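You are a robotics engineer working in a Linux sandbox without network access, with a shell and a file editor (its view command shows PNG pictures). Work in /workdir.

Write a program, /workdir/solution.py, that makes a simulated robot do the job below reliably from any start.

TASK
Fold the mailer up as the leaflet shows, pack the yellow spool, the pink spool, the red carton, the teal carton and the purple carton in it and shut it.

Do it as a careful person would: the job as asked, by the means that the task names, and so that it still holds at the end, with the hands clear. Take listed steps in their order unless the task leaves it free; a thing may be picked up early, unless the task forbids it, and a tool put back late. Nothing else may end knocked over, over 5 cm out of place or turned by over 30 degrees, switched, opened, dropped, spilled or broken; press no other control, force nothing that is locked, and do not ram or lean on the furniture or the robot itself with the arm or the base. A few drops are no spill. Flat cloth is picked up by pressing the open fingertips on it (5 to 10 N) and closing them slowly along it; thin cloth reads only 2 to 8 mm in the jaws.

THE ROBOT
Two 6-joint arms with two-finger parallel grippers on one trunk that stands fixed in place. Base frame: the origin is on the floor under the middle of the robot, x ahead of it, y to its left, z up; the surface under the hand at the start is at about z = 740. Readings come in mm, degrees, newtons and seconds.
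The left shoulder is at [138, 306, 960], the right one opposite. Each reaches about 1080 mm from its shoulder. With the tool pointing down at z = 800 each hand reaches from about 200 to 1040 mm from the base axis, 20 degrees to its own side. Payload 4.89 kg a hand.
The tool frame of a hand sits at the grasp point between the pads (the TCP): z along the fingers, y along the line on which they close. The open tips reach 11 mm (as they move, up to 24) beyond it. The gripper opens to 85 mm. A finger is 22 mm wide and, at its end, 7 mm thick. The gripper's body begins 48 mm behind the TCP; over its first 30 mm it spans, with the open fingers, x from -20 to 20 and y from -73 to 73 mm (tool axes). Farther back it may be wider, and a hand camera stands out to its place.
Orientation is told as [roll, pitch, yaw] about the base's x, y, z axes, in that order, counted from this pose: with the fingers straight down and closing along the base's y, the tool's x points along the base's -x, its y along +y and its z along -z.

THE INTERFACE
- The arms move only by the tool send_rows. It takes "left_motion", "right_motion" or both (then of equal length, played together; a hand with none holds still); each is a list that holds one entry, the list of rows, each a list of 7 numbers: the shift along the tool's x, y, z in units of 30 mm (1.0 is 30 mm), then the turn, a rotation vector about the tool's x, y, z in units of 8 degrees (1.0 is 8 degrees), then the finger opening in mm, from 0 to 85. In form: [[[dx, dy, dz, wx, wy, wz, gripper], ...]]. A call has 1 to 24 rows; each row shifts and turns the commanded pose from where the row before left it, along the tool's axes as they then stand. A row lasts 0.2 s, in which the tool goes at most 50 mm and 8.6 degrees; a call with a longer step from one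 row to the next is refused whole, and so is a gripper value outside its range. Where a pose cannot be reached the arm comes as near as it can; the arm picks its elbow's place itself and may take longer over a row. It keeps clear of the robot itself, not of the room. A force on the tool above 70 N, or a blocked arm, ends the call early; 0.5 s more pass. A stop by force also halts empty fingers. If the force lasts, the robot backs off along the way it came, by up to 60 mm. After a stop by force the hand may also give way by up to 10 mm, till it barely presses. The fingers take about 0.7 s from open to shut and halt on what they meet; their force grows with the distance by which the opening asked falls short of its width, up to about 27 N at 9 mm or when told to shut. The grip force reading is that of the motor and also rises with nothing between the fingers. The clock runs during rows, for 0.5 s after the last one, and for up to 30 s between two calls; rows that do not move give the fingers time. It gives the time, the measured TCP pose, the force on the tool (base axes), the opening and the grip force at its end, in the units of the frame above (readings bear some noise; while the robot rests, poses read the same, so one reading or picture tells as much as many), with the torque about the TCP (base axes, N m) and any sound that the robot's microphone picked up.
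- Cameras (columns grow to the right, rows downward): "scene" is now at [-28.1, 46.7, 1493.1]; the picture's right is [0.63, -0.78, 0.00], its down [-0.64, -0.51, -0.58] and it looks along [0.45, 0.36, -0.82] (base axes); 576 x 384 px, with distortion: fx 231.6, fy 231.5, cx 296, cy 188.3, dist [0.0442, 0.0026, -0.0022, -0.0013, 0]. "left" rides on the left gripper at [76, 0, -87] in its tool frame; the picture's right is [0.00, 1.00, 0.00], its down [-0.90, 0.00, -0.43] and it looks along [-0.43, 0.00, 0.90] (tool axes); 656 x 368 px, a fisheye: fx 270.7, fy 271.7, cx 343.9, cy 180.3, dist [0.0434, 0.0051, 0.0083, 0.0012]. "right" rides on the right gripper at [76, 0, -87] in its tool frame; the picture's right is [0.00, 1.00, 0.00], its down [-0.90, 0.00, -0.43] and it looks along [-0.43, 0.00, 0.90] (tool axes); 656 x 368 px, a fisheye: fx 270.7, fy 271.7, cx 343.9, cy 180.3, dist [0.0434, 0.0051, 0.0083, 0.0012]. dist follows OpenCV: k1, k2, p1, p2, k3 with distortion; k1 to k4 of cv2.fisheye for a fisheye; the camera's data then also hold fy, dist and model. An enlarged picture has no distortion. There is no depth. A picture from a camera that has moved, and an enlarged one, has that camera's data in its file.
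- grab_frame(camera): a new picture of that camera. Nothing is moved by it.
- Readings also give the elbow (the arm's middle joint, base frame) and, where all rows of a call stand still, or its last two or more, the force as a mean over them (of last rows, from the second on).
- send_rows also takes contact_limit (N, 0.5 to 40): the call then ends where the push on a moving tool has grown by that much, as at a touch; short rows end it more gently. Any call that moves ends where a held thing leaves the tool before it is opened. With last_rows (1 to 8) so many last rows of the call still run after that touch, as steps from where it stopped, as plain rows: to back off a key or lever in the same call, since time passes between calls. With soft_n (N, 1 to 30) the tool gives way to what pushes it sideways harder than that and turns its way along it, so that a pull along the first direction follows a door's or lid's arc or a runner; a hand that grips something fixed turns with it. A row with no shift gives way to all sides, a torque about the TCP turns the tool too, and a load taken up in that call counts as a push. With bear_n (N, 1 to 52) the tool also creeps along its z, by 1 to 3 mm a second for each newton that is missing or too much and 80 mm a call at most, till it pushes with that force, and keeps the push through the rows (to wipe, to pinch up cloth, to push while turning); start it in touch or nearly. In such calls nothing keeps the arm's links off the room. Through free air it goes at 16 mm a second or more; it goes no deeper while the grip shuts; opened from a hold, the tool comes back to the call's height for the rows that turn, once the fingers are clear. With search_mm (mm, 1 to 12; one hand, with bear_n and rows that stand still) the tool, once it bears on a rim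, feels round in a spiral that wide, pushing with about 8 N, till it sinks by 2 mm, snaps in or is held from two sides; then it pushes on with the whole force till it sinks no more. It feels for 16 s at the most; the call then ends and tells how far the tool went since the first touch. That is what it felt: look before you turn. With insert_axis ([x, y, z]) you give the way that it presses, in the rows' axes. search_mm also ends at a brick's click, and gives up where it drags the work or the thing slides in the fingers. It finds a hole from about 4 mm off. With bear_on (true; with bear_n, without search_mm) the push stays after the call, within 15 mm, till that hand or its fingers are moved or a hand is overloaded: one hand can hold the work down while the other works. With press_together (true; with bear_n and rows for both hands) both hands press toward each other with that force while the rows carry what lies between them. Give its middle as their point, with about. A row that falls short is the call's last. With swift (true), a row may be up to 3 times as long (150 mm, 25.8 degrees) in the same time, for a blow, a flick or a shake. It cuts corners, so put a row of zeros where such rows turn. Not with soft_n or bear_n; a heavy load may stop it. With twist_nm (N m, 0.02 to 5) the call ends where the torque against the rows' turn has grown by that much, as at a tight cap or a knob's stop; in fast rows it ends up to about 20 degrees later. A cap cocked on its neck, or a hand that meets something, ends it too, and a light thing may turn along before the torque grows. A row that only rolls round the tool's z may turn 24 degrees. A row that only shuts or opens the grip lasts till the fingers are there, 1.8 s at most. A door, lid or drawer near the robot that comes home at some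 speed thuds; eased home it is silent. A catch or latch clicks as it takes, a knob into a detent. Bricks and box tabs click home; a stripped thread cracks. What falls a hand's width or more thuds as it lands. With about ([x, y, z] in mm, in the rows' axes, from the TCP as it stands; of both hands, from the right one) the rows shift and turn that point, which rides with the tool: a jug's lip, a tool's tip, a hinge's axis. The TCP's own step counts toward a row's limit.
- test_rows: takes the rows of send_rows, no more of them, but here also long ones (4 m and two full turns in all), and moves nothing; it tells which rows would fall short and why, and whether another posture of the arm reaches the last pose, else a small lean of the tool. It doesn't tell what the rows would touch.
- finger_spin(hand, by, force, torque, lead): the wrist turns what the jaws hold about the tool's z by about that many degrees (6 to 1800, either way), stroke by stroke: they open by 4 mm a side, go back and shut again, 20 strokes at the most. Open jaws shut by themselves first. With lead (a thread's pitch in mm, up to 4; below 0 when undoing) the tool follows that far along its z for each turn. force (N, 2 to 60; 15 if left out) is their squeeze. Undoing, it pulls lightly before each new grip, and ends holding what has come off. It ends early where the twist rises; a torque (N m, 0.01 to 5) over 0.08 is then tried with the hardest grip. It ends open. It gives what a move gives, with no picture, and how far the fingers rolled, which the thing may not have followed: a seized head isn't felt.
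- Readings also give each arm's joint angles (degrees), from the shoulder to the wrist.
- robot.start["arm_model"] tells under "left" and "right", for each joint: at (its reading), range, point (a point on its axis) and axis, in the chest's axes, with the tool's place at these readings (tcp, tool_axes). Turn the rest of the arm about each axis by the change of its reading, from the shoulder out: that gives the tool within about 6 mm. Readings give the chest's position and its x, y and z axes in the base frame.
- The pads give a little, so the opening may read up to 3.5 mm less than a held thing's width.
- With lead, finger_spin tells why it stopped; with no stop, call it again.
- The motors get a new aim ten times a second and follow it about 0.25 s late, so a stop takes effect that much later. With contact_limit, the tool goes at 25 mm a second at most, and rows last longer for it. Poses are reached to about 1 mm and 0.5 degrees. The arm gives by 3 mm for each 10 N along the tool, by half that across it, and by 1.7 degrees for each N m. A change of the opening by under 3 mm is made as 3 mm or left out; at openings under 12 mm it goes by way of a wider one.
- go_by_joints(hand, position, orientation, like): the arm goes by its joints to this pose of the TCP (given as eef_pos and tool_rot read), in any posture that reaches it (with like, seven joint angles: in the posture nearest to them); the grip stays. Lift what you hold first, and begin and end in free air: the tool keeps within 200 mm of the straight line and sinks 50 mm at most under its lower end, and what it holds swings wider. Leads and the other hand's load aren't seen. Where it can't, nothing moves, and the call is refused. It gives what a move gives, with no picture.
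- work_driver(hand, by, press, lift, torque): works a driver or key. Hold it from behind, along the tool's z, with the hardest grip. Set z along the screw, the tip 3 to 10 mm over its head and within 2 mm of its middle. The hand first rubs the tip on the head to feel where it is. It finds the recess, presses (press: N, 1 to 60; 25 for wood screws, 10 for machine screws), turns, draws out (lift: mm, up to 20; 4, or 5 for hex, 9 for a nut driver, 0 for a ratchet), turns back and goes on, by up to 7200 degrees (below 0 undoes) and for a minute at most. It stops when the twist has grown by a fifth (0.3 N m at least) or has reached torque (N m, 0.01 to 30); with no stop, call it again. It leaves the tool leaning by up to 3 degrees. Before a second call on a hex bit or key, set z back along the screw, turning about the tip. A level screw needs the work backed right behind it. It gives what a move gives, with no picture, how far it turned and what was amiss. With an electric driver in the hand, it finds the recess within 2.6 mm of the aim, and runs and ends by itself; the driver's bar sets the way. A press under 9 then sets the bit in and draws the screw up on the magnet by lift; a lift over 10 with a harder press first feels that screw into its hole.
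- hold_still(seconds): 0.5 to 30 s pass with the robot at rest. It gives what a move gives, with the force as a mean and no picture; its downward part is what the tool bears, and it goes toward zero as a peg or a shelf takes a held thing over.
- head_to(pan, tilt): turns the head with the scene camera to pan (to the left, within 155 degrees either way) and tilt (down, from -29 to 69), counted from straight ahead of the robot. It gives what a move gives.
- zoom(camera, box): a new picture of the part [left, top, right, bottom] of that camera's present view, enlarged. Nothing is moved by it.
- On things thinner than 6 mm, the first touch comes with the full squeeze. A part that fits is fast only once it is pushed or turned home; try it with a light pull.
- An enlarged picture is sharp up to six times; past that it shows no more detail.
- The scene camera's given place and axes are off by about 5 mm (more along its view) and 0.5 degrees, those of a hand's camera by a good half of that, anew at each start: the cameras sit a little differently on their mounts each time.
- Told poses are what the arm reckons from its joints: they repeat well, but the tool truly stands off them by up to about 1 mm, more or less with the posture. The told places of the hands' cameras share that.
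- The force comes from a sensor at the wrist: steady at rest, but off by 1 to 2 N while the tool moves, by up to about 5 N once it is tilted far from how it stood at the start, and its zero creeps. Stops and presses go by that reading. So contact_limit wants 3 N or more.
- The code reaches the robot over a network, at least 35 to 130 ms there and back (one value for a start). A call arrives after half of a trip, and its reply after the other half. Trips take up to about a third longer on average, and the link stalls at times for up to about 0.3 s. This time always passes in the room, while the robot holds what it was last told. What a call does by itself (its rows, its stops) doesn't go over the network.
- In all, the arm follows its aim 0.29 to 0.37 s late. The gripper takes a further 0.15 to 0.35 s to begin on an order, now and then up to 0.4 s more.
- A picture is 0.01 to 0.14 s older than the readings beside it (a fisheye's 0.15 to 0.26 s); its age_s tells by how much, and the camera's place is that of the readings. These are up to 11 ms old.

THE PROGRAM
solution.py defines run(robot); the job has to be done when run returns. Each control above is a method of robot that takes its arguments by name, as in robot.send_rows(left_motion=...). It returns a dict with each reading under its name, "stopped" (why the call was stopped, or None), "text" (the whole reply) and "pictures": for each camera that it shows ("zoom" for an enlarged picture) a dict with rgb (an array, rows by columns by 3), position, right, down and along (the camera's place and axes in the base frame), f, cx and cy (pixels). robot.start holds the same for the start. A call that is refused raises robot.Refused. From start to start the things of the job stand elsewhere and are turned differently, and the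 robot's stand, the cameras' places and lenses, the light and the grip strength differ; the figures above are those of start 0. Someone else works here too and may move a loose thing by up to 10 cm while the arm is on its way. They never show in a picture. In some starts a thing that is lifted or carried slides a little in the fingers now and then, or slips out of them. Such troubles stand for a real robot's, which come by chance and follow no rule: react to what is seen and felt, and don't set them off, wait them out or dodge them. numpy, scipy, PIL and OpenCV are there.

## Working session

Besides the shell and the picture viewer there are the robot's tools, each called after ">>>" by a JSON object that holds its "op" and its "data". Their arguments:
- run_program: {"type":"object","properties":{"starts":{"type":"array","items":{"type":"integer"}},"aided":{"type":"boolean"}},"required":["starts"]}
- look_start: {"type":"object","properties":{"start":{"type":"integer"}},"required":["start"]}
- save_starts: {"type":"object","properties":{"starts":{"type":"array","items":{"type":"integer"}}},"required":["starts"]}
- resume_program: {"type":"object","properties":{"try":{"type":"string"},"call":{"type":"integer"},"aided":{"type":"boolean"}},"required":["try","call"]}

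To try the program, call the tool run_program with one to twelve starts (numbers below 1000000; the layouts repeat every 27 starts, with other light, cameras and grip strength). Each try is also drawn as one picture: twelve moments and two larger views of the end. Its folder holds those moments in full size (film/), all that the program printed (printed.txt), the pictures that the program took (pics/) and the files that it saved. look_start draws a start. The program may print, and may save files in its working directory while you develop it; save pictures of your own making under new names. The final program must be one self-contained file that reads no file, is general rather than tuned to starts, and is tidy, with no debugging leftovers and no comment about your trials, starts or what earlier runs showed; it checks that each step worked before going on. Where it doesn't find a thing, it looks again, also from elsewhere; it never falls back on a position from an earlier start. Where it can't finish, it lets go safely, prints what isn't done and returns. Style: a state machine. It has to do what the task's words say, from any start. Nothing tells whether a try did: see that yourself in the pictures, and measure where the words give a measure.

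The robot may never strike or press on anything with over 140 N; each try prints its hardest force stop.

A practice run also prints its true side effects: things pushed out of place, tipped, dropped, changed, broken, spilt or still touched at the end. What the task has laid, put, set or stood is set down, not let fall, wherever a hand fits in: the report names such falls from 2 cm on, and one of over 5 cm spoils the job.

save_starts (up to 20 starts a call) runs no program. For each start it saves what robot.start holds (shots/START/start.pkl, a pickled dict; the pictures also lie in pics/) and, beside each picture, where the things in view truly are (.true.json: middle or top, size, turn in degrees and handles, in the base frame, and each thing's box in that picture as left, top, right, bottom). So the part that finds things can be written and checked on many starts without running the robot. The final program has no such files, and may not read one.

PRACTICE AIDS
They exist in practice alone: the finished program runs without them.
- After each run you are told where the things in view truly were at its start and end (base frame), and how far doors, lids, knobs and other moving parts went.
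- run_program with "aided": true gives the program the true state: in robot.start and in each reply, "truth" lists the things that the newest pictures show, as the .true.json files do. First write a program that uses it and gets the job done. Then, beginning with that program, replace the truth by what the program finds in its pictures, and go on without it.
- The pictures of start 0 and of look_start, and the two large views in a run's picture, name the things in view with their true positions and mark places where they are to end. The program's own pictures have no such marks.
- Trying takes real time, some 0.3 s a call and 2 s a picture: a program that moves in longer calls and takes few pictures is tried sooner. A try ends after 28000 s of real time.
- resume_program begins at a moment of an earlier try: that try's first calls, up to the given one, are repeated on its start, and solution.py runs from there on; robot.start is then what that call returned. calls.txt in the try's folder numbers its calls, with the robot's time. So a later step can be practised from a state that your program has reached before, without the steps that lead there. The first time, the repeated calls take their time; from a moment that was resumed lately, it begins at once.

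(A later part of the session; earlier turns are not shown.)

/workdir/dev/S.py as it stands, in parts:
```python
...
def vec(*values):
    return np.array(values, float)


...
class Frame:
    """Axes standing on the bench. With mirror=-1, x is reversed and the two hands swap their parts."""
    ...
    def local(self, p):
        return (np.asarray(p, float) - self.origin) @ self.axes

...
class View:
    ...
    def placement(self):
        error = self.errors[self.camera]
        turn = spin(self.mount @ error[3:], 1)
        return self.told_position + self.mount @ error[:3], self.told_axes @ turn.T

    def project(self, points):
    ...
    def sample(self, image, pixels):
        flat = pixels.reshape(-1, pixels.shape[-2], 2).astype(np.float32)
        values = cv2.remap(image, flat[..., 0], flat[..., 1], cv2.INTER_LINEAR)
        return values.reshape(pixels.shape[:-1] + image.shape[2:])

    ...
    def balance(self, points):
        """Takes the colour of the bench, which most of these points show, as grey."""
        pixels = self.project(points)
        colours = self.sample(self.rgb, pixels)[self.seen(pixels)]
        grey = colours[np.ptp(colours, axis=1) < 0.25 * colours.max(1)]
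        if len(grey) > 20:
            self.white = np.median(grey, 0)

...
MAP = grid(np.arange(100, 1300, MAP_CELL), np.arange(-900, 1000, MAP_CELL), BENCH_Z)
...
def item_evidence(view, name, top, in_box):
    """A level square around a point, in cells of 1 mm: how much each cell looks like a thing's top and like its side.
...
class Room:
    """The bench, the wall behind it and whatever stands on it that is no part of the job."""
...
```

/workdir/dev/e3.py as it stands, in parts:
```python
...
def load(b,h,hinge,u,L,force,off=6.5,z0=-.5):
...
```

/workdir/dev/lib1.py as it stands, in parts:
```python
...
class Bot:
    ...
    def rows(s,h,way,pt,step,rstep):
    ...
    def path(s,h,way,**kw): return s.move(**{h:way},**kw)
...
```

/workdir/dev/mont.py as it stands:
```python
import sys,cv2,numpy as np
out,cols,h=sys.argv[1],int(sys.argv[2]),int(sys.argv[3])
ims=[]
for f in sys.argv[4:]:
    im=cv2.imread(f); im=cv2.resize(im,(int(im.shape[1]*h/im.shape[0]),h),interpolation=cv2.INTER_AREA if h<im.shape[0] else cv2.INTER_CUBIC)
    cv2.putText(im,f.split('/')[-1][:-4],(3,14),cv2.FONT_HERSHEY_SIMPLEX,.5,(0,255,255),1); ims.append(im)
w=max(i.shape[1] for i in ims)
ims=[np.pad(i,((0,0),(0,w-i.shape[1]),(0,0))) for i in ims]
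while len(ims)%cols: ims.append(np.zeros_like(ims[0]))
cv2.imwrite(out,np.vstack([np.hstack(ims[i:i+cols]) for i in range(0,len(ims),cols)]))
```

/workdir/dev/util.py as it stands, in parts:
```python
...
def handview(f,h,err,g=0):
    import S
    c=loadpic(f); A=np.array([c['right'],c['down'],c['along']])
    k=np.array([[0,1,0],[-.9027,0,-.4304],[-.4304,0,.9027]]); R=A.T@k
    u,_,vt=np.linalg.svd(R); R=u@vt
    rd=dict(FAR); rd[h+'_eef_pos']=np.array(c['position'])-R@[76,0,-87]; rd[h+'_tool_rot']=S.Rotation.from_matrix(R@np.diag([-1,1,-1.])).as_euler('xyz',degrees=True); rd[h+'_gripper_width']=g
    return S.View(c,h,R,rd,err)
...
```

```bash
cd /workdir && sed -n 94,112p runs/060_start257/log.txt | tr -s ' ' | sed 's/\[ /[/g; s/ \]/]/g' | cut -c1-190; grep -n "purple" runs/060_start236/log.txt | head -3 | tr -s ' ' | cut -c1-300; dev/lg 060 236 37 86 170 | cut -d'|' -f1; grep -m8 "@ locate" runs/060_start236/log.txt | tr -s ' ' | cut -c1-70; python3 dev/mont.py /tmp/m.png 3 330 runs/060_start236/film/0[1-6]*
```

```text
## fold_ears call 129 t 229.6 cpu 57
 130 240.7 _pl:2164 l[-44.3 -0.4 80.6] F[-0.6 -0.8 0.3] w0.0 r[144.2 -95.5 80.] F[-0.1 -0.2 -0.2] w0.0 | lbe=-26 lfe=53 ls=90 rfe=-33 rs=89 
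 @ locate [457.1 -61. -106.6] err [0.1 0. 0.4] tilt 0 share 0.87 | lbe=-26 lfe=53 ls=90 rbe=-29 rfe=-33 rs=89
 134 242.6 _pl:2164 l[-44.3 -0.7 10.2] F[-0.1 0.3 0.3] w0.0 | lbe=-26 lfe=53 ls=90 rfe=-33 rs=89 
 135 244.9 _pl:2164 l[-44.2 -0.7 3.3] F[-3.2 -3.2 12.4] w0.0 | lbe=-26 lfe=53 ls=90 rfe=-33 rs=89 
 @ locate [457.2 -61.4 -106.6] err [0.2 -0.4 0.4] tilt 0 share 0.87 | lbe=-26 lfe=53 ls=90 rbe=-29 rfe=-33 rs=89
 139 246.9 _pl:2164 r[143.7 -72.4 13.4] F[-0.5 0. 0.7] w0.0 | lbe=-26 lfe=53 ls=90 rfe=-33 rs=89 
 140 250.4 _pl:2164 r[64.9 -42.9 13.1] F[-0.5 -0.7 -0.4] w0.0 | lbe=-26 lfe=53 ls=90 rfe=144 rs=87 
 142 256.6 _pl:2164 r[117.1 -95.2 73.3] F[-0.6 0.3 0.7] w0.0 | lbe=-26 lfe=53 ls=90 rfe=82 rs=86 
 143 258.7 _pl:2164 r[143.9 71.8 12.4] F[-1. -0.2 1.2] w0.0 | lbe=-26 lfe=53 ls=90 rbe=-29 rs=86 
 144 262.2 _pl:2164 r[78.4 30.9 13.1] F[-1.2 0.4 0.8] w0.0 | lbe=-26 lfe=53 ls=90 rbe=164 rfe=82 rs=82 
 146 268.4 _pl:2164 r[110.5 79.4 71.9] F[-0.7 0.3 -0.4] w0.0 | lbe=-26 lfe=53 ls=90 rbe=94 rs=82 
 147 270.1 _pl:2164 r[125.5 -0.6 31.8] F[1.1 -0.1 0.8] w0.0 | lbe=-26 lfe=53 ls=90 rbe=94 rfe=82 rs=82 
 148 271.9 _pl:2164 r[114.7 -1. 31.5] F[-0.9 -0.2 -0.3] w0.0 | lbe=-26 lfe=53 ls=90 rbe=94 rfe=82 rs=90 stopped in row 6 (right hand): the force on the tool changed by as muc 
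 149 273.2 _pl:2164 r[132. 0.4 82.] F[-0.6 -0.6 0.] w0.0 | lbe=-26 lfe=53 ls=90 rbe=94 rfe=82 rs=90 
 150 274.6 _pl:2164 l[-44.4 -0.7 99.] F[-0.5 -0. -0.6] w0.0 | lbe=-26 lfe=53 ls=90 rbe=94 rfe=82 rs=90 
 @ locate [457.8 -60.9 -106.7] err [-0.2 0.1 0.3] tilt 0 share 0.89 | lbe=-26 lfe=53 ls=90 rbe=94 rfe=82 rs=90
## fold_front call 153 t 274.6 cpu 59
 154 281.3 _pl:2164 l[-25.1 -186.7 79.1] F[0.5 0.6 -0.6] w0.0 r[-10. 20.2 80.2] F[0.7 1.2 0.2] w0.0 | lbe=-26 lfe=53 ls=90 rbe=94 rs=90 
15: items yellow[790. 347. 0.]e[1. 3.] pink[955. 250. 0.]e[2. 2.] red[509. -73. 112.]e[-1. 0.] teal[347. -32. 160.]e[-1. 1.] purple[ 640. -121. 16.]e[ 1. -2.]
259:## pick purple carton call 327 t 546.0 cpu 81
262: fit purple carton right [ 651. -111. 24.] 0.34 [9. 5.]
 37 114.6 _pl:2164 r[344.8 25.1 85.3] F[0.8 0.3 0.2] w58.8 
 items red[468. -148. 112.]e[2. 1.]
## arrange call 37 t 114.6 cpu 53
## slide call 39 t 114.6 cpu 54
 40 120.5 _pl:2164 l[-125.6 94.9 80.6] F[0. 0.6 -0.1] w0.0 r[126.6 -96.1 80.1] F[0.3 0.7 0.4] w0.0 
 44 122.5 _pl:2164 l[-125.7 95.5 12.1] F[-0.2 0.1 -0.1] w0.0 r[126.4 -95.9 12.7] F[0.4 -0.6 -0.1] w0.0 
 48 125.2 _pl:2164 l[-125.6 95.2 2.6] F[0.6 -1.6 5.1] w0.0 r[126.8 -96.1 2.9] F[2.1 -0.2 6.8] w0.0 
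 49 129.9 _pl:2164 l[-55. -68.7 2.8] F[-2. 1.7 6.] w0.0 r[247.5 21.8 3.] F[-0.6 -4.4 9.1] w0.0 
 50 131.7 _pl:2164 l[-125.5 94.8 110.2] F[-0.6 -0.3 -0.3] w0.0 r[126.6 -96.2 109.9] F[-0.3 -0.3 -0.2] w0.0 
## arrange call 53 t 131.7 cpu 56
## slide call 56 t 131.7 cpu 57
 57 136.8 _pl:2164 l[0.5 -149. 79.4] F[-0.7 0.5 0.3] w0.0 r[116.6 200.1 78.8] F[0.2 -0.1 0.1] w0.0 
 61 138.8 _pl:2164 l[0.8 -148.3 11.3] F[0.2 -0.1 0.1] w0.0 r[116.1 199.9 10.8] F[-0.1 -0.1 -0.1] w0.0 
 65 141.5 _pl:2164 l[1.1 -148.7 2.7] F[1.5 -2.5 8.3] w0.0 r[116.6 199.7 3.1] F[0.9 -3.1 9.1] w0.0 
 66 143.4 _pl:2164 l[46.7 -157.2 2.9] F[-4.3 -0. 9.8] w0.0 r[91.2 207.1 2.9] F[3.5 -2.5 9.3] w0.0 
 67 145.2 _pl:2164 l[-0.1 -148.8 109.2] F[0.1 -0.3 -0.5] w0.0 r[116.5 199.9 109.2] F[-0. -0.4 -0.1] w0.0 
## arrange call 70 t 145.2 cpu 58
## calibrate call 73 t 145.2 cpu 59
 74 151.7 _pl:2164 l[-417.7 -167.2 289.1] F[0.4 0.1 -0.9] w0.0 r[275.2 -365.9 289.3] F[0.2 -0.1 -0.1] w0.0 
 76 156.3 _pl:2164 l[3.3 60.5 177.1] F[-0.6 -0.3 -0.1] w0.0 
 78 161.9 _pl:2164 l[-2.5 62.9 177.5] F[0.8 -1.5 0.9] w0.0 
 80 166.0 _pl:2164 l[-416.6 -168.2 288.8] F[-0.4 0.8 -0.7] w0.0 
 81 170.6 _pl:2164 r[4.8 62.5 179.2] F[0.5 0.6 -0.5] w0.0 
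 83 176.1 _pl:2164 r[-3.7 60.6 178.] F[-0.5 -1.7 0.6] w0.0 
 85 180.5 _pl:2164 r[274.6 -365.4 290.5] F[-0.7 0.9 0.2] w0.0 
 @ calibrate [596.5 64.9 -73.9] err [0.5 0.9 0.1] tilt 0 share 1.0 
 errors [-1. -5. 1.5 0.1 -0. -0.8] [-1.2 3.1 3.1 -0.1 -0.1 0.3] [-1.3 -0. 1. -0.2 -0.2 0.2]
## fold_side call 86 t 180.5 cpu 62
 @ locate [ 674.4 121.6 -133.1] err [-6.6 -2.4 -1.1] tilt 0 share 1.0 
 @ locate [ 674.5 121.4 -133.1] err [-6.5 -2.6 -1.1] tilt 0 share 1.0 
 @ locate [ 681.4 125. -132.1] err [ 0.4 1. -0.1] tilt 0 share 1.0 | 
 @ locate [ 681.3 124.9 -132.1] err [ 0.3 0.9 -0.1] tilt 0 share 1.0 |
 @ locate [ 681.2 125.1 -132.1] err [ 0.2 1.1 -0.1] tilt 0 share 1.0 |
 @ locate [ 681.2 125.1 -132.1] err [ 0.2 1.1 -0.1] tilt 0 share 0.96 
 @ locate [604. 80.1 -83.8] err [1. 1.1 0.2] tilt 0 share 1.0 | 
 @ locate [604. 80.1 -83.8] err [1. 1.1 0.2] tilt 0 share 1.0 | 
```

View /tmp/m.png

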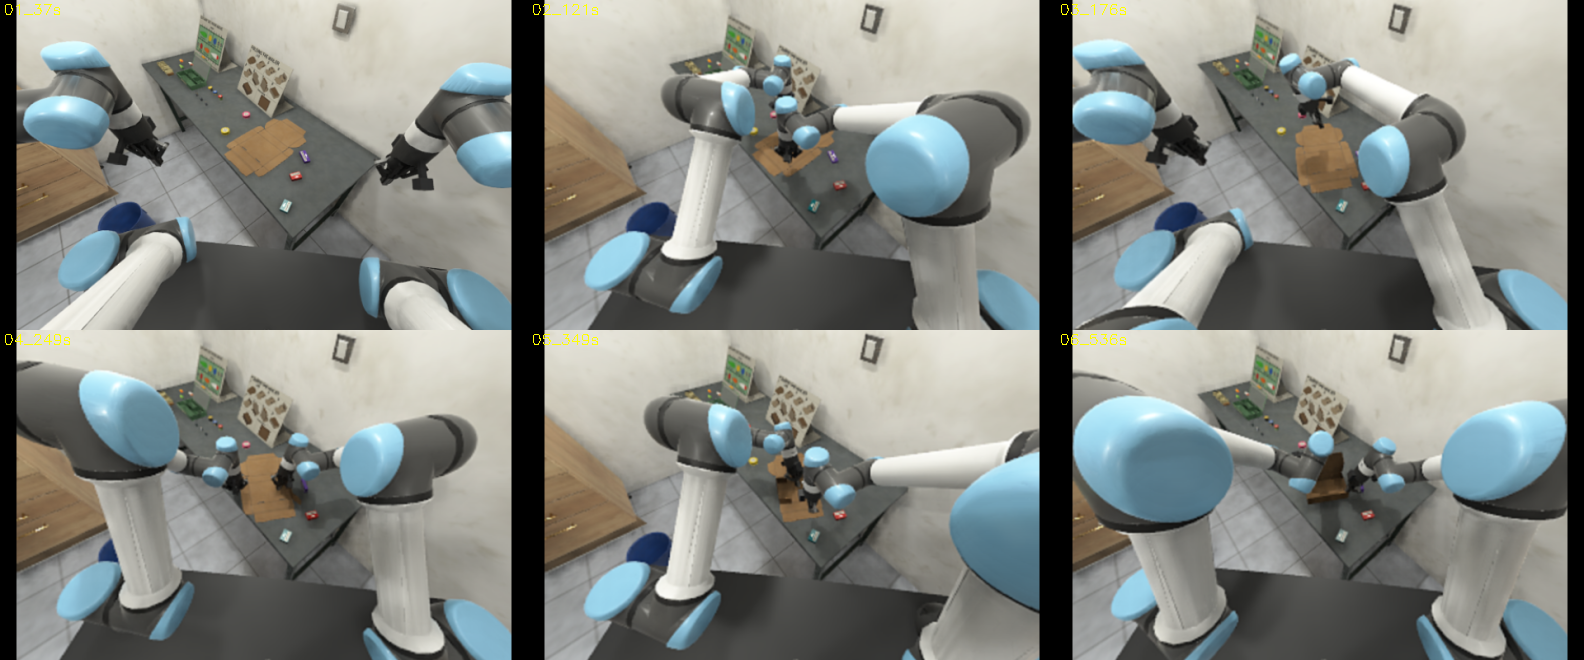

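```bash
cd /workdir && sed -n 1,50p src/f_plan.py; sed -n 67,140p src/f_plan.py; sed -n 77,93p runs/060_start257/log.txt | tr -s ' ' | sed 's/\[ /[/g; s/ \]/]/g' | cut -c1-190
```

```text
# ---------------------------------------------------------------- choosing where to work

HOVER = 80
UPRIGHT, SIDEWAYS, BACKWARD = tool(-90), tool(0), tool(90)
HOLD_BESIDE, HOLD_BEHIND, HOLD_BEFORE = tool(-90, 15, 180), tool(120, 28, 110), tool(-110, 25, -110)
HOLD_CORNER, STRADDLE, TUCK = tool(180, 22, 200), tool(180, 18, 180), tool(180, 30, -90)
POSTURES = {  # the left hand's and the right hand's fingertips at the outermost moments of each part of the job
    "sides": [(((-45, 0, 3), HOLD_BESIDE), (p, UPRIGHT))
              for p in ((160, 0, 0), (145, -95, 13), (145, 95, 13), (63, -95, 65), (63, 85, 65))]
    + [(((-40, 200, z), HOLD_BESIDE), (p, UPRIGHT))
       for z, p in ((100, (155, 200, 80)), (3, (155, 200, 0)), (3, (60, 200, 10)))],
    "front": [(((10, 20, 3), HOLD_BEHIND), ((25, -190, 0), SIDEWAYS)),
              (((10, 20, 3), HOLD_BEHIND), ((25, -50, 50), tool(0, 14, 0))),
              (((-60, -61, 14), STRADDLE), ((25, -50, 50), tool(0, 14, 0)))],
    "flap": [(((0, 160, 3), HOLD_BEFORE), ((0, 312, 0), SIDEWAYS))],
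    "back": [(((-93, -68, 53), HOLD_CORNER), ((40, 53, 189), tool(0, 42, -90))),
             (((-93, -68, 53), HOLD_CORNER), ((40, 252, 10), SIDEWAYS))],
    "lid": [(((-93, -68, 90), HOLD_CORNER), ((-20, 262, 55), BACKWARD)),
            (((-93, -68, 53), HOLD_CORNER), ((-20, 30, 70), BACKWARD)),
            (((-93, -68, 53), HOLD_CORNER), ((-20, 97, 111), tool(0, 42, 90))),
            *(((p, TUCK), ((-20, 44, 50), tool(0, 33, 90))) for p in ((-20, -62, 70), (-50, -125, 95)))],
}
FINGER_SPOTS = vec([168, 0, 0], [-168, 0, 0], [157, 200, 0], [-157, 200, 0], [25, -192, 0], [-25, -192, 0],
                   [0, 312, 0])
OUTLINE = np.concatenate([rim(name, 30)[0] for name in PANELS])
BLANK = cKDTree(card_points({})[:, :2])
WORK_AREA = cKDTree(np.concatenate([BLANK.data] + [FINGER_SPOTS[:, :2] + heading(a)[:2] * 15 for a in range(0, 360, 60)]))
MIDDLE = vec(0, 60, 0)
EASY = 18
PUSH_SPOTS = {"inner wall": (0, -149), "flap": (0, 272), "base": (0, 0), "lid": (0, 190),
              **{f"{side} {part}": (s * x, y) for side, s in SIGN.items()
                 for part, x, y in (("side", 126, 0), ("front ear", 126, -96), ("back ear", 126, 95), ("wing", 117, 200))}}


def turns_of(poses):
    return Rotation.from_euler("z", poses[:, 2:], degrees=True).as_matrix()


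def to_base(poses, points):
    """Points of the mailer's frame, in the base frame, for each of many poses."""
    return points @ turns_of(poses).transpose(0, 2, 1) + np.c_[poses[:, :2], np.full(len(poses), BENCH_Z)][:, None]


def distance_from(area, poses, points):
    """How far each point on the bench lies from an area of the mailer's frame, for each of many poses."""
    return area.query((points[:, :2] - poses[:, None, :2]) @ turns_of(poses)[:, :2, :2])[0]


def posture_ease(room, poses, part, mirror):
    own, turns = Frame(mirror=mirror), turns_of(poses)
    eases = []
    for pair in POSTURES[part]:
        arms = []
        for hand, (tip, axes) in zip((own.left, own.right), pair):
            tips = to_base(poses, own.axes[None] @ tip)[:, 0]
            ease, balls = arm_ease(room, hand, tips, turns @ own.tool(axes))
            eases.append(ease if tip[2] else np.minimum(ease, rubbing_ease(hand, tips)))
            arms.append(balls)
        eases.append(arms_apart(*arms))
    return np.min(eases, 0)


def better_mirror(room, pose, part):
    return max((1, -1), key=lambda mirror: min(posture_ease(room, pose[None], part, mirror)[0], EASY))


def standing_ease(room, poses):
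    """How much room the blank has from obstacles, the wall, the robot's trunk and the bench's edges."""
    outline = to_base(poses, OUTLINE)
    return np.min([on_map(room.low, outline).min(1) - 5, outline[..., 0].min(1) - 160,
                   room.depth - room.bench.local(outline)[..., 1].max(1) - 10,
                   room.inset(to_base(poses, MIDDLE[None])[:, 0]) - 110], 0)


def work_ease(room, poses, parts):
    """How much room the named parts of the job have at each pose."""
    eases = [standing_ease(room, poses), room.inset(to_base(poses, FINGER_SPOTS)).min(1) - 3]
    for part in parts:
        either = [posture_ease(room, poses, part, mirror) for mirror in (1, -1)]
        eases.append(np.min(either, 0) if part == "sides" else np.max(either, 0))
    return np.min(eases, 0)


def slide_route(start, goal, turn, bulge):
    """Poses on the way from one pose to another; the blank's middle bows out by a vector."""
    a, b = (Frame(pose).point(MIDDLE) for pose in (start, goal))
    t = np.linspace(0, 1, 2 + int(max(np.linalg.norm(b - a) + 2 * np.linalg.norm(bulge), abs(turn) * 4) / 25))[:, None]
    poses = np.c_[(a + (b - a) * t + bulge * np.sin(np.pi * t))[:, :2], start[2] + turn * t]
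    poses[:, :2] -= (turns_of(poses) @ MIDDLE)[:, :2]
    return poses


def item_room(route, points):
    """How far points on the bench stay from the blank on its route and from the work at the route's end."""
    return np.minimum(distance_from(BLANK, route, points).min(0) - 5 * (len(route) > 1),
                      distance_from(WORK_AREA, route[-1:], points)[0])


def in_the_way(route, items):
    return [name for name, pose in items.items() if item_room(route, footprint(name, pose)).min() < 8]


def work_places(room):
    """Poses all over the bench at which the whole job can be done, and their ease."""
    spots = room.bench.point(grid(np.arange(-640, -150, 20), np.arange(130, 380, 20)).reshape(-1, 3))
    poses = np.array([(*spot[:2], yaw) for spot in spots for yaw in range(-160, -45, 8)])
    poses = poses[work_ease(room, poses, ()) > 0]
    ease = np.concatenate([work_ease(room, some, POSTURES) for some in np.array_split(poses, len(poses) // 200 + 1)])
    return poses[ease > 0], ease[ease > 0]


def plan_slide(room, places, pose, items, parts):
    """The cheapest route to a pose with room to work; it has only the present pose if the mailer can stay."""
    def cramp(ease):
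        return np.maximum(EASY - ease, 0) * 0.7 + np.maximum(8 - ease, 0) * 3

    shifted = pose + grid(range(-100, 101, 25), range(-100, 101, 25)).reshape(-1, 3)
    poses, ease = np.concatenate([places[0], shifted]), np.concatenate([places[1], work_ease(room, shifted, parts)])
    turns = wrap(poses[:, 2] - pose[2])
    costs = 4 + np.linalg.norm(poses[:, :2] - pose[:2], axis=1) / 50 + abs(turns) / 12 + cramp(ease)
    best = pose[None]
    least = cramp(work_ease(room, best, parts)[0]) + 4 * len(in_the_way(best, items))
## fold_ears call 101 t 192.5 cpu 48
 102 195.6 _pl:2164 l[-145. -94.6 80.6] F[0.1 0.3 -0.3] w0.0 r[44.5 -0.3 79.8] F[0.4 0.2 0.3] w0.0 | lfe=-34 ls=90 rbe=-33 rfe=-33 rs=89 
 @ locate [463.6 -19. -94.2] err [0.6 -0. -0.2] tilt 0 share 0.94 | lbe=-34 lfe=-34 ls=90 rbe=-33 rfe=-33 rs=89
 106 197.2 _pl:2164 r[44.2 -0.6 9.9] F[-0.8 0.5 -0.1] w0.0 | lfe=-34 ls=90 rbe=-33 rfe=-33 rs=89 
 107 199.5 _pl:2164 r[43.7 -0.4 3.1] F[3.6 -2.6 12.9] w0.0 | lfe=-34 ls=90 rbe=-33 rfe=-33 rs=89 
 @ locate [464. -18.8 -94.2] err [-0. 0.2 -0.2] tilt 0 share 0.89 | lbe=-34 lfe=-34 ls=90 rbe=-33 rfe=-33 rs=89
 111 201.5 _pl:2164 l[-144.3 -72.1 13.6] F[-0.1 -0.5 0.3] w0.0 | lfe=-34 ls=90 rbe=-33 rfe=-33 rs=89 
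 112 205.0 _pl:2164 l[-65.8 -43.7 13.4] F[-0.2 -3.9 0.6] w0.0 | lfe=94 ls=92 rbe=-33 rfe=-33 rs=89 
 114 211.2 _pl:2164 l[-118.3 -95.4 73.1] F[0.1 -0.5 0.3] w0.0 | lfe=53 ls=90 rbe=-33 rfe=-33 rs=89 
 115 213.3 _pl:2164 l[-144.3 71.9 12.8] F[0.1 0.5 0.4] w0.0 | lbe=-33 lfe=53 ls=90 rbe=-33 rfe=-33 rs=89 
 116 216.8 _pl:2164 l[-78.9 30.9 13.6] F[0.4 -0.5 -0.5] w0.0 | lbe=-26 lfe=53 ls=90 rbe=-30 rfe=-33 rs=89 
 118 223.0 _pl:2164 l[-110.4 79.6 73.3] F[0.1 -0.4 -0.3] w0.0 | lbe=-26 lfe=53 ls=90 rbe=-29 rfe=-33 rs=89 
 119 224.7 _pl:2164 l[-125.7 -1.2 32.2] F[-0.7 -0.1 0.1] w0.0 | lbe=-26 lfe=53 ls=90 rbe=-29 rfe=-33 rs=89 
 120 226.8 _pl:2164 l[-110.4 -0.9 32.4] F[-0.4 -0.6 0.2] w0.0 | lbe=-26 lfe=53 ls=90 rbe=-29 rfe=-33 rs=89 
 121 228.1 _pl:2164 l[-131.5 -0.8 81.5] F[-0.5 -0.6 -0.8] w0.0 | lbe=-26 lfe=53 ls=90 rbe=-29 rfe=-33 rs=89 
 122 229.6 _pl:2164 r[43.1 0.6 100.2] F[-0.2 0.2 -0.3] w0.0 | lbe=-26 lfe=53 ls=90 rbe=-29 rfe=-33 rs=89 
 @ locate [457.1 -61.1 -106.6] err [0.1 -0.1 0.4] tilt 0 share 0.81 | lbe=-26 lfe=53 ls=90 rbe=-29 rfe=-33 rs=89
```

```bash
cd /workdir
cat > dev/fallen.py <<'E'
import sys,glob,re,ast,pickle,numpy as np; sys.path.insert(0,'/workdir/dev')
import S,util
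def cases(*runs):
    out=[]
    for d in sorted(sum((glob.glob(f'/workdir/runs/{r}_start*') for r in runs),[])):
        calls=[l.split() for l in open(d+'/calls.txt')]; pc=[int(c[0]) for c in calls if c[3] in('grab_frame','zoom','head_to')]
        pics=sorted(glob.glob(d+'/pics/*.png'))[3:]; P=dict(zip(pc,pics))
        sn=pickle.load(open(d+'/snaps.pkl','rb')); last=None
        for l in open(d+'/log.txt'):
            if re.match(r'  \d+ ',l): n=int(l.split()[0])
            if l.startswith('## lay_flat'): c0=int(l.split('call')[1].split()[0])
            if l.startswith('   fallen'):
                t=ast.literal_eval(l.split(' truth ')[1]); key=(t['centre'],t['tilt'])
                if last and np.linalg.norm(np.subtract(key[0],last[0]))<6 and key[1]==last[1]: continue
                last=key
                s=pickle.loads(sn[max(k for k in sn if k<=n)]); err=s[2]
                fs=[P[c] for c in pc if c0<c<=n+1]
                vs=[util.handview(f,f.split('_')[-1][:-4],err,0) for f in fs if 'left' in f[-9:] or 'right' in f[-9:]]
                b=S.Frame(); b.__dict__.update(s[6]); room=S.Room(b,s[7]); pts=S.MAP[::3,::3][room.top[::3,::3]]
                for v in vs: v.balance(pts[np.linalg.norm(pts[:,:2]-t['centre'][:2],axis=1)<400][None])
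                x,y,_=S.Frame(s[1]['pose']).local(t['centre'])
                out.append(dict(d=d[-12:],name=t['name'],t=t,views=vs,in_box=abs(x)<90 and -62<y<72,pose=s[1]['pose'],angles=s[1]['angles'],items=s[1]['items']))
    return out
E
cat > dev/t22.py <<'E'
import sys; sys.path.insert(0,'dev')
from fallen import *; import cv2
C=cases('060'); rows=[]
for c in C:
    t=c['t']; top=S.vec(*t['centre'][:2],757); im=[]
    print(c['d'],c['name'],t['centre'],t['tilt'],c['in_box'],[np.round(v.placement()[0]-top) for v in c['views']])
    for v in c['views'][:2]:
        sc,ss,_,_=S.item_evidence(v,c['name'],top,c['in_box'])
        im+=[v.sample(v.rgb,v.project(top+S.SQUARE))[:,:,::-1],np.repeat((ss[...,None]+1)*127,3,2)]
    rows.append(np.hstack(im))
while len(rows)%3: rows.append(rows[0]*0)
cv2.imwrite('/tmp/m.png',np.vstack([np.hstack(rows[i:i+3]) for i in range(0,len(rows),3)]))
E
python3 dev/t22.py
```

```text
060_start236 purple carton [642.0, -116.0, 756.0] 90 False [array([ -0.,   8., 289.]), array([  9., -46., 289.])]
060_start236 purple carton [613.0, -166.0, 748.0] 180 False [array([-13.,  26., 289.]), array([ -4., -28., 290.])]
060_start236 purple carton [615.0, -159.0, 748.0] 180 False [array([-14.,  27., 289.]), array([ -4., -29., 290.])]
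060_start236 purple carton [608.0, -171.0, 748.0] 180 False [array([-13.,  27., 288.]), array([ -4., -28., 289.])]
060_start236 purple carton [613.0, -163.0, 748.0] 180 False [array([-13.,  27., 289.]), array([ -3., -27., 290.])]
060_start236 purple carton [614.0, -162.0, 750.0] 175 False [array([-11.,  28., 289.]), array([  0., -26., 289.])]
060_start237 purple carton [593.0, -126.0, 751.0] 180 True [array([-15.,  29., 292.]), array([ -6., -26., 292.])]
060_start237 yellow spool [717.0, 15.0, 748.0] 0 False [array([ 12.,  29., 292.]), array([-21., -19., 293.])]
060_start237 yellow spool [748.0, 92.0, 748.0] 0 False [array([ -0.,  32., 294.]), array([-14., -24., 294.])]
060_start237 yellow spool [718.0, 159.0, 748.0] 0 False [array([ -1.,  34., 293.]), array([-15., -23., 293.])]
060_start241 red carton [495.0, 122.0, 751.0] 0 True [array([ -2.,  34., 289.]), array([-15., -20., 289.])]
060_start241 red carton [558.0, 317.0, 748.0] 0 False [array([-12.,  27., 290.]), array([ -6., -28., 290.])]
060_start243 purple carton [545.0, 299.0, 748.0] 0 False [array([-13.,  33., 292.]), array([  3., -25., 292.])]
060_start243 teal carton [575.0, 95.0, 768.0] 34 False [array([  7.,  57., 291.]), array([  3.,  -4., 292.])]
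060_start243 teal carton [577.0, 94.0, 766.0] 29 False [array([ -7.,  39., 292.]), array([-10., -21., 292.])]
060_start243 teal carton [577.0, 95.0, 765.0] 28 False [array([ -7.,  39., 291.]), array([-11., -21., 292.])]
060_start244 purple carton [642.0, -128.0, 751.0] 0 True [array([-13.,  26., 294.]), array([ -3., -29., 295.])]
060_start250 red carton [584.0, -37.0, 751.0] 0 True [array([-19.,  19., 299.]), array([  8., -36., 299.])]
060_start251 purple carton [532.0, 345.0, 748.0] 0 False [array([ -8.,  27., 292.]), array([  1., -24., 292.])]
060_start251 teal carton [617.0, 303.0, 748.0] 0 False [array([ -7.,  27., 293.]), array([  2., -23., 293.])][ WARN:0@2.109] global loadsave.cpp:1063 imwrite_ Unsupported depth image for selected encoder is fallbacked to CV_8U.
```

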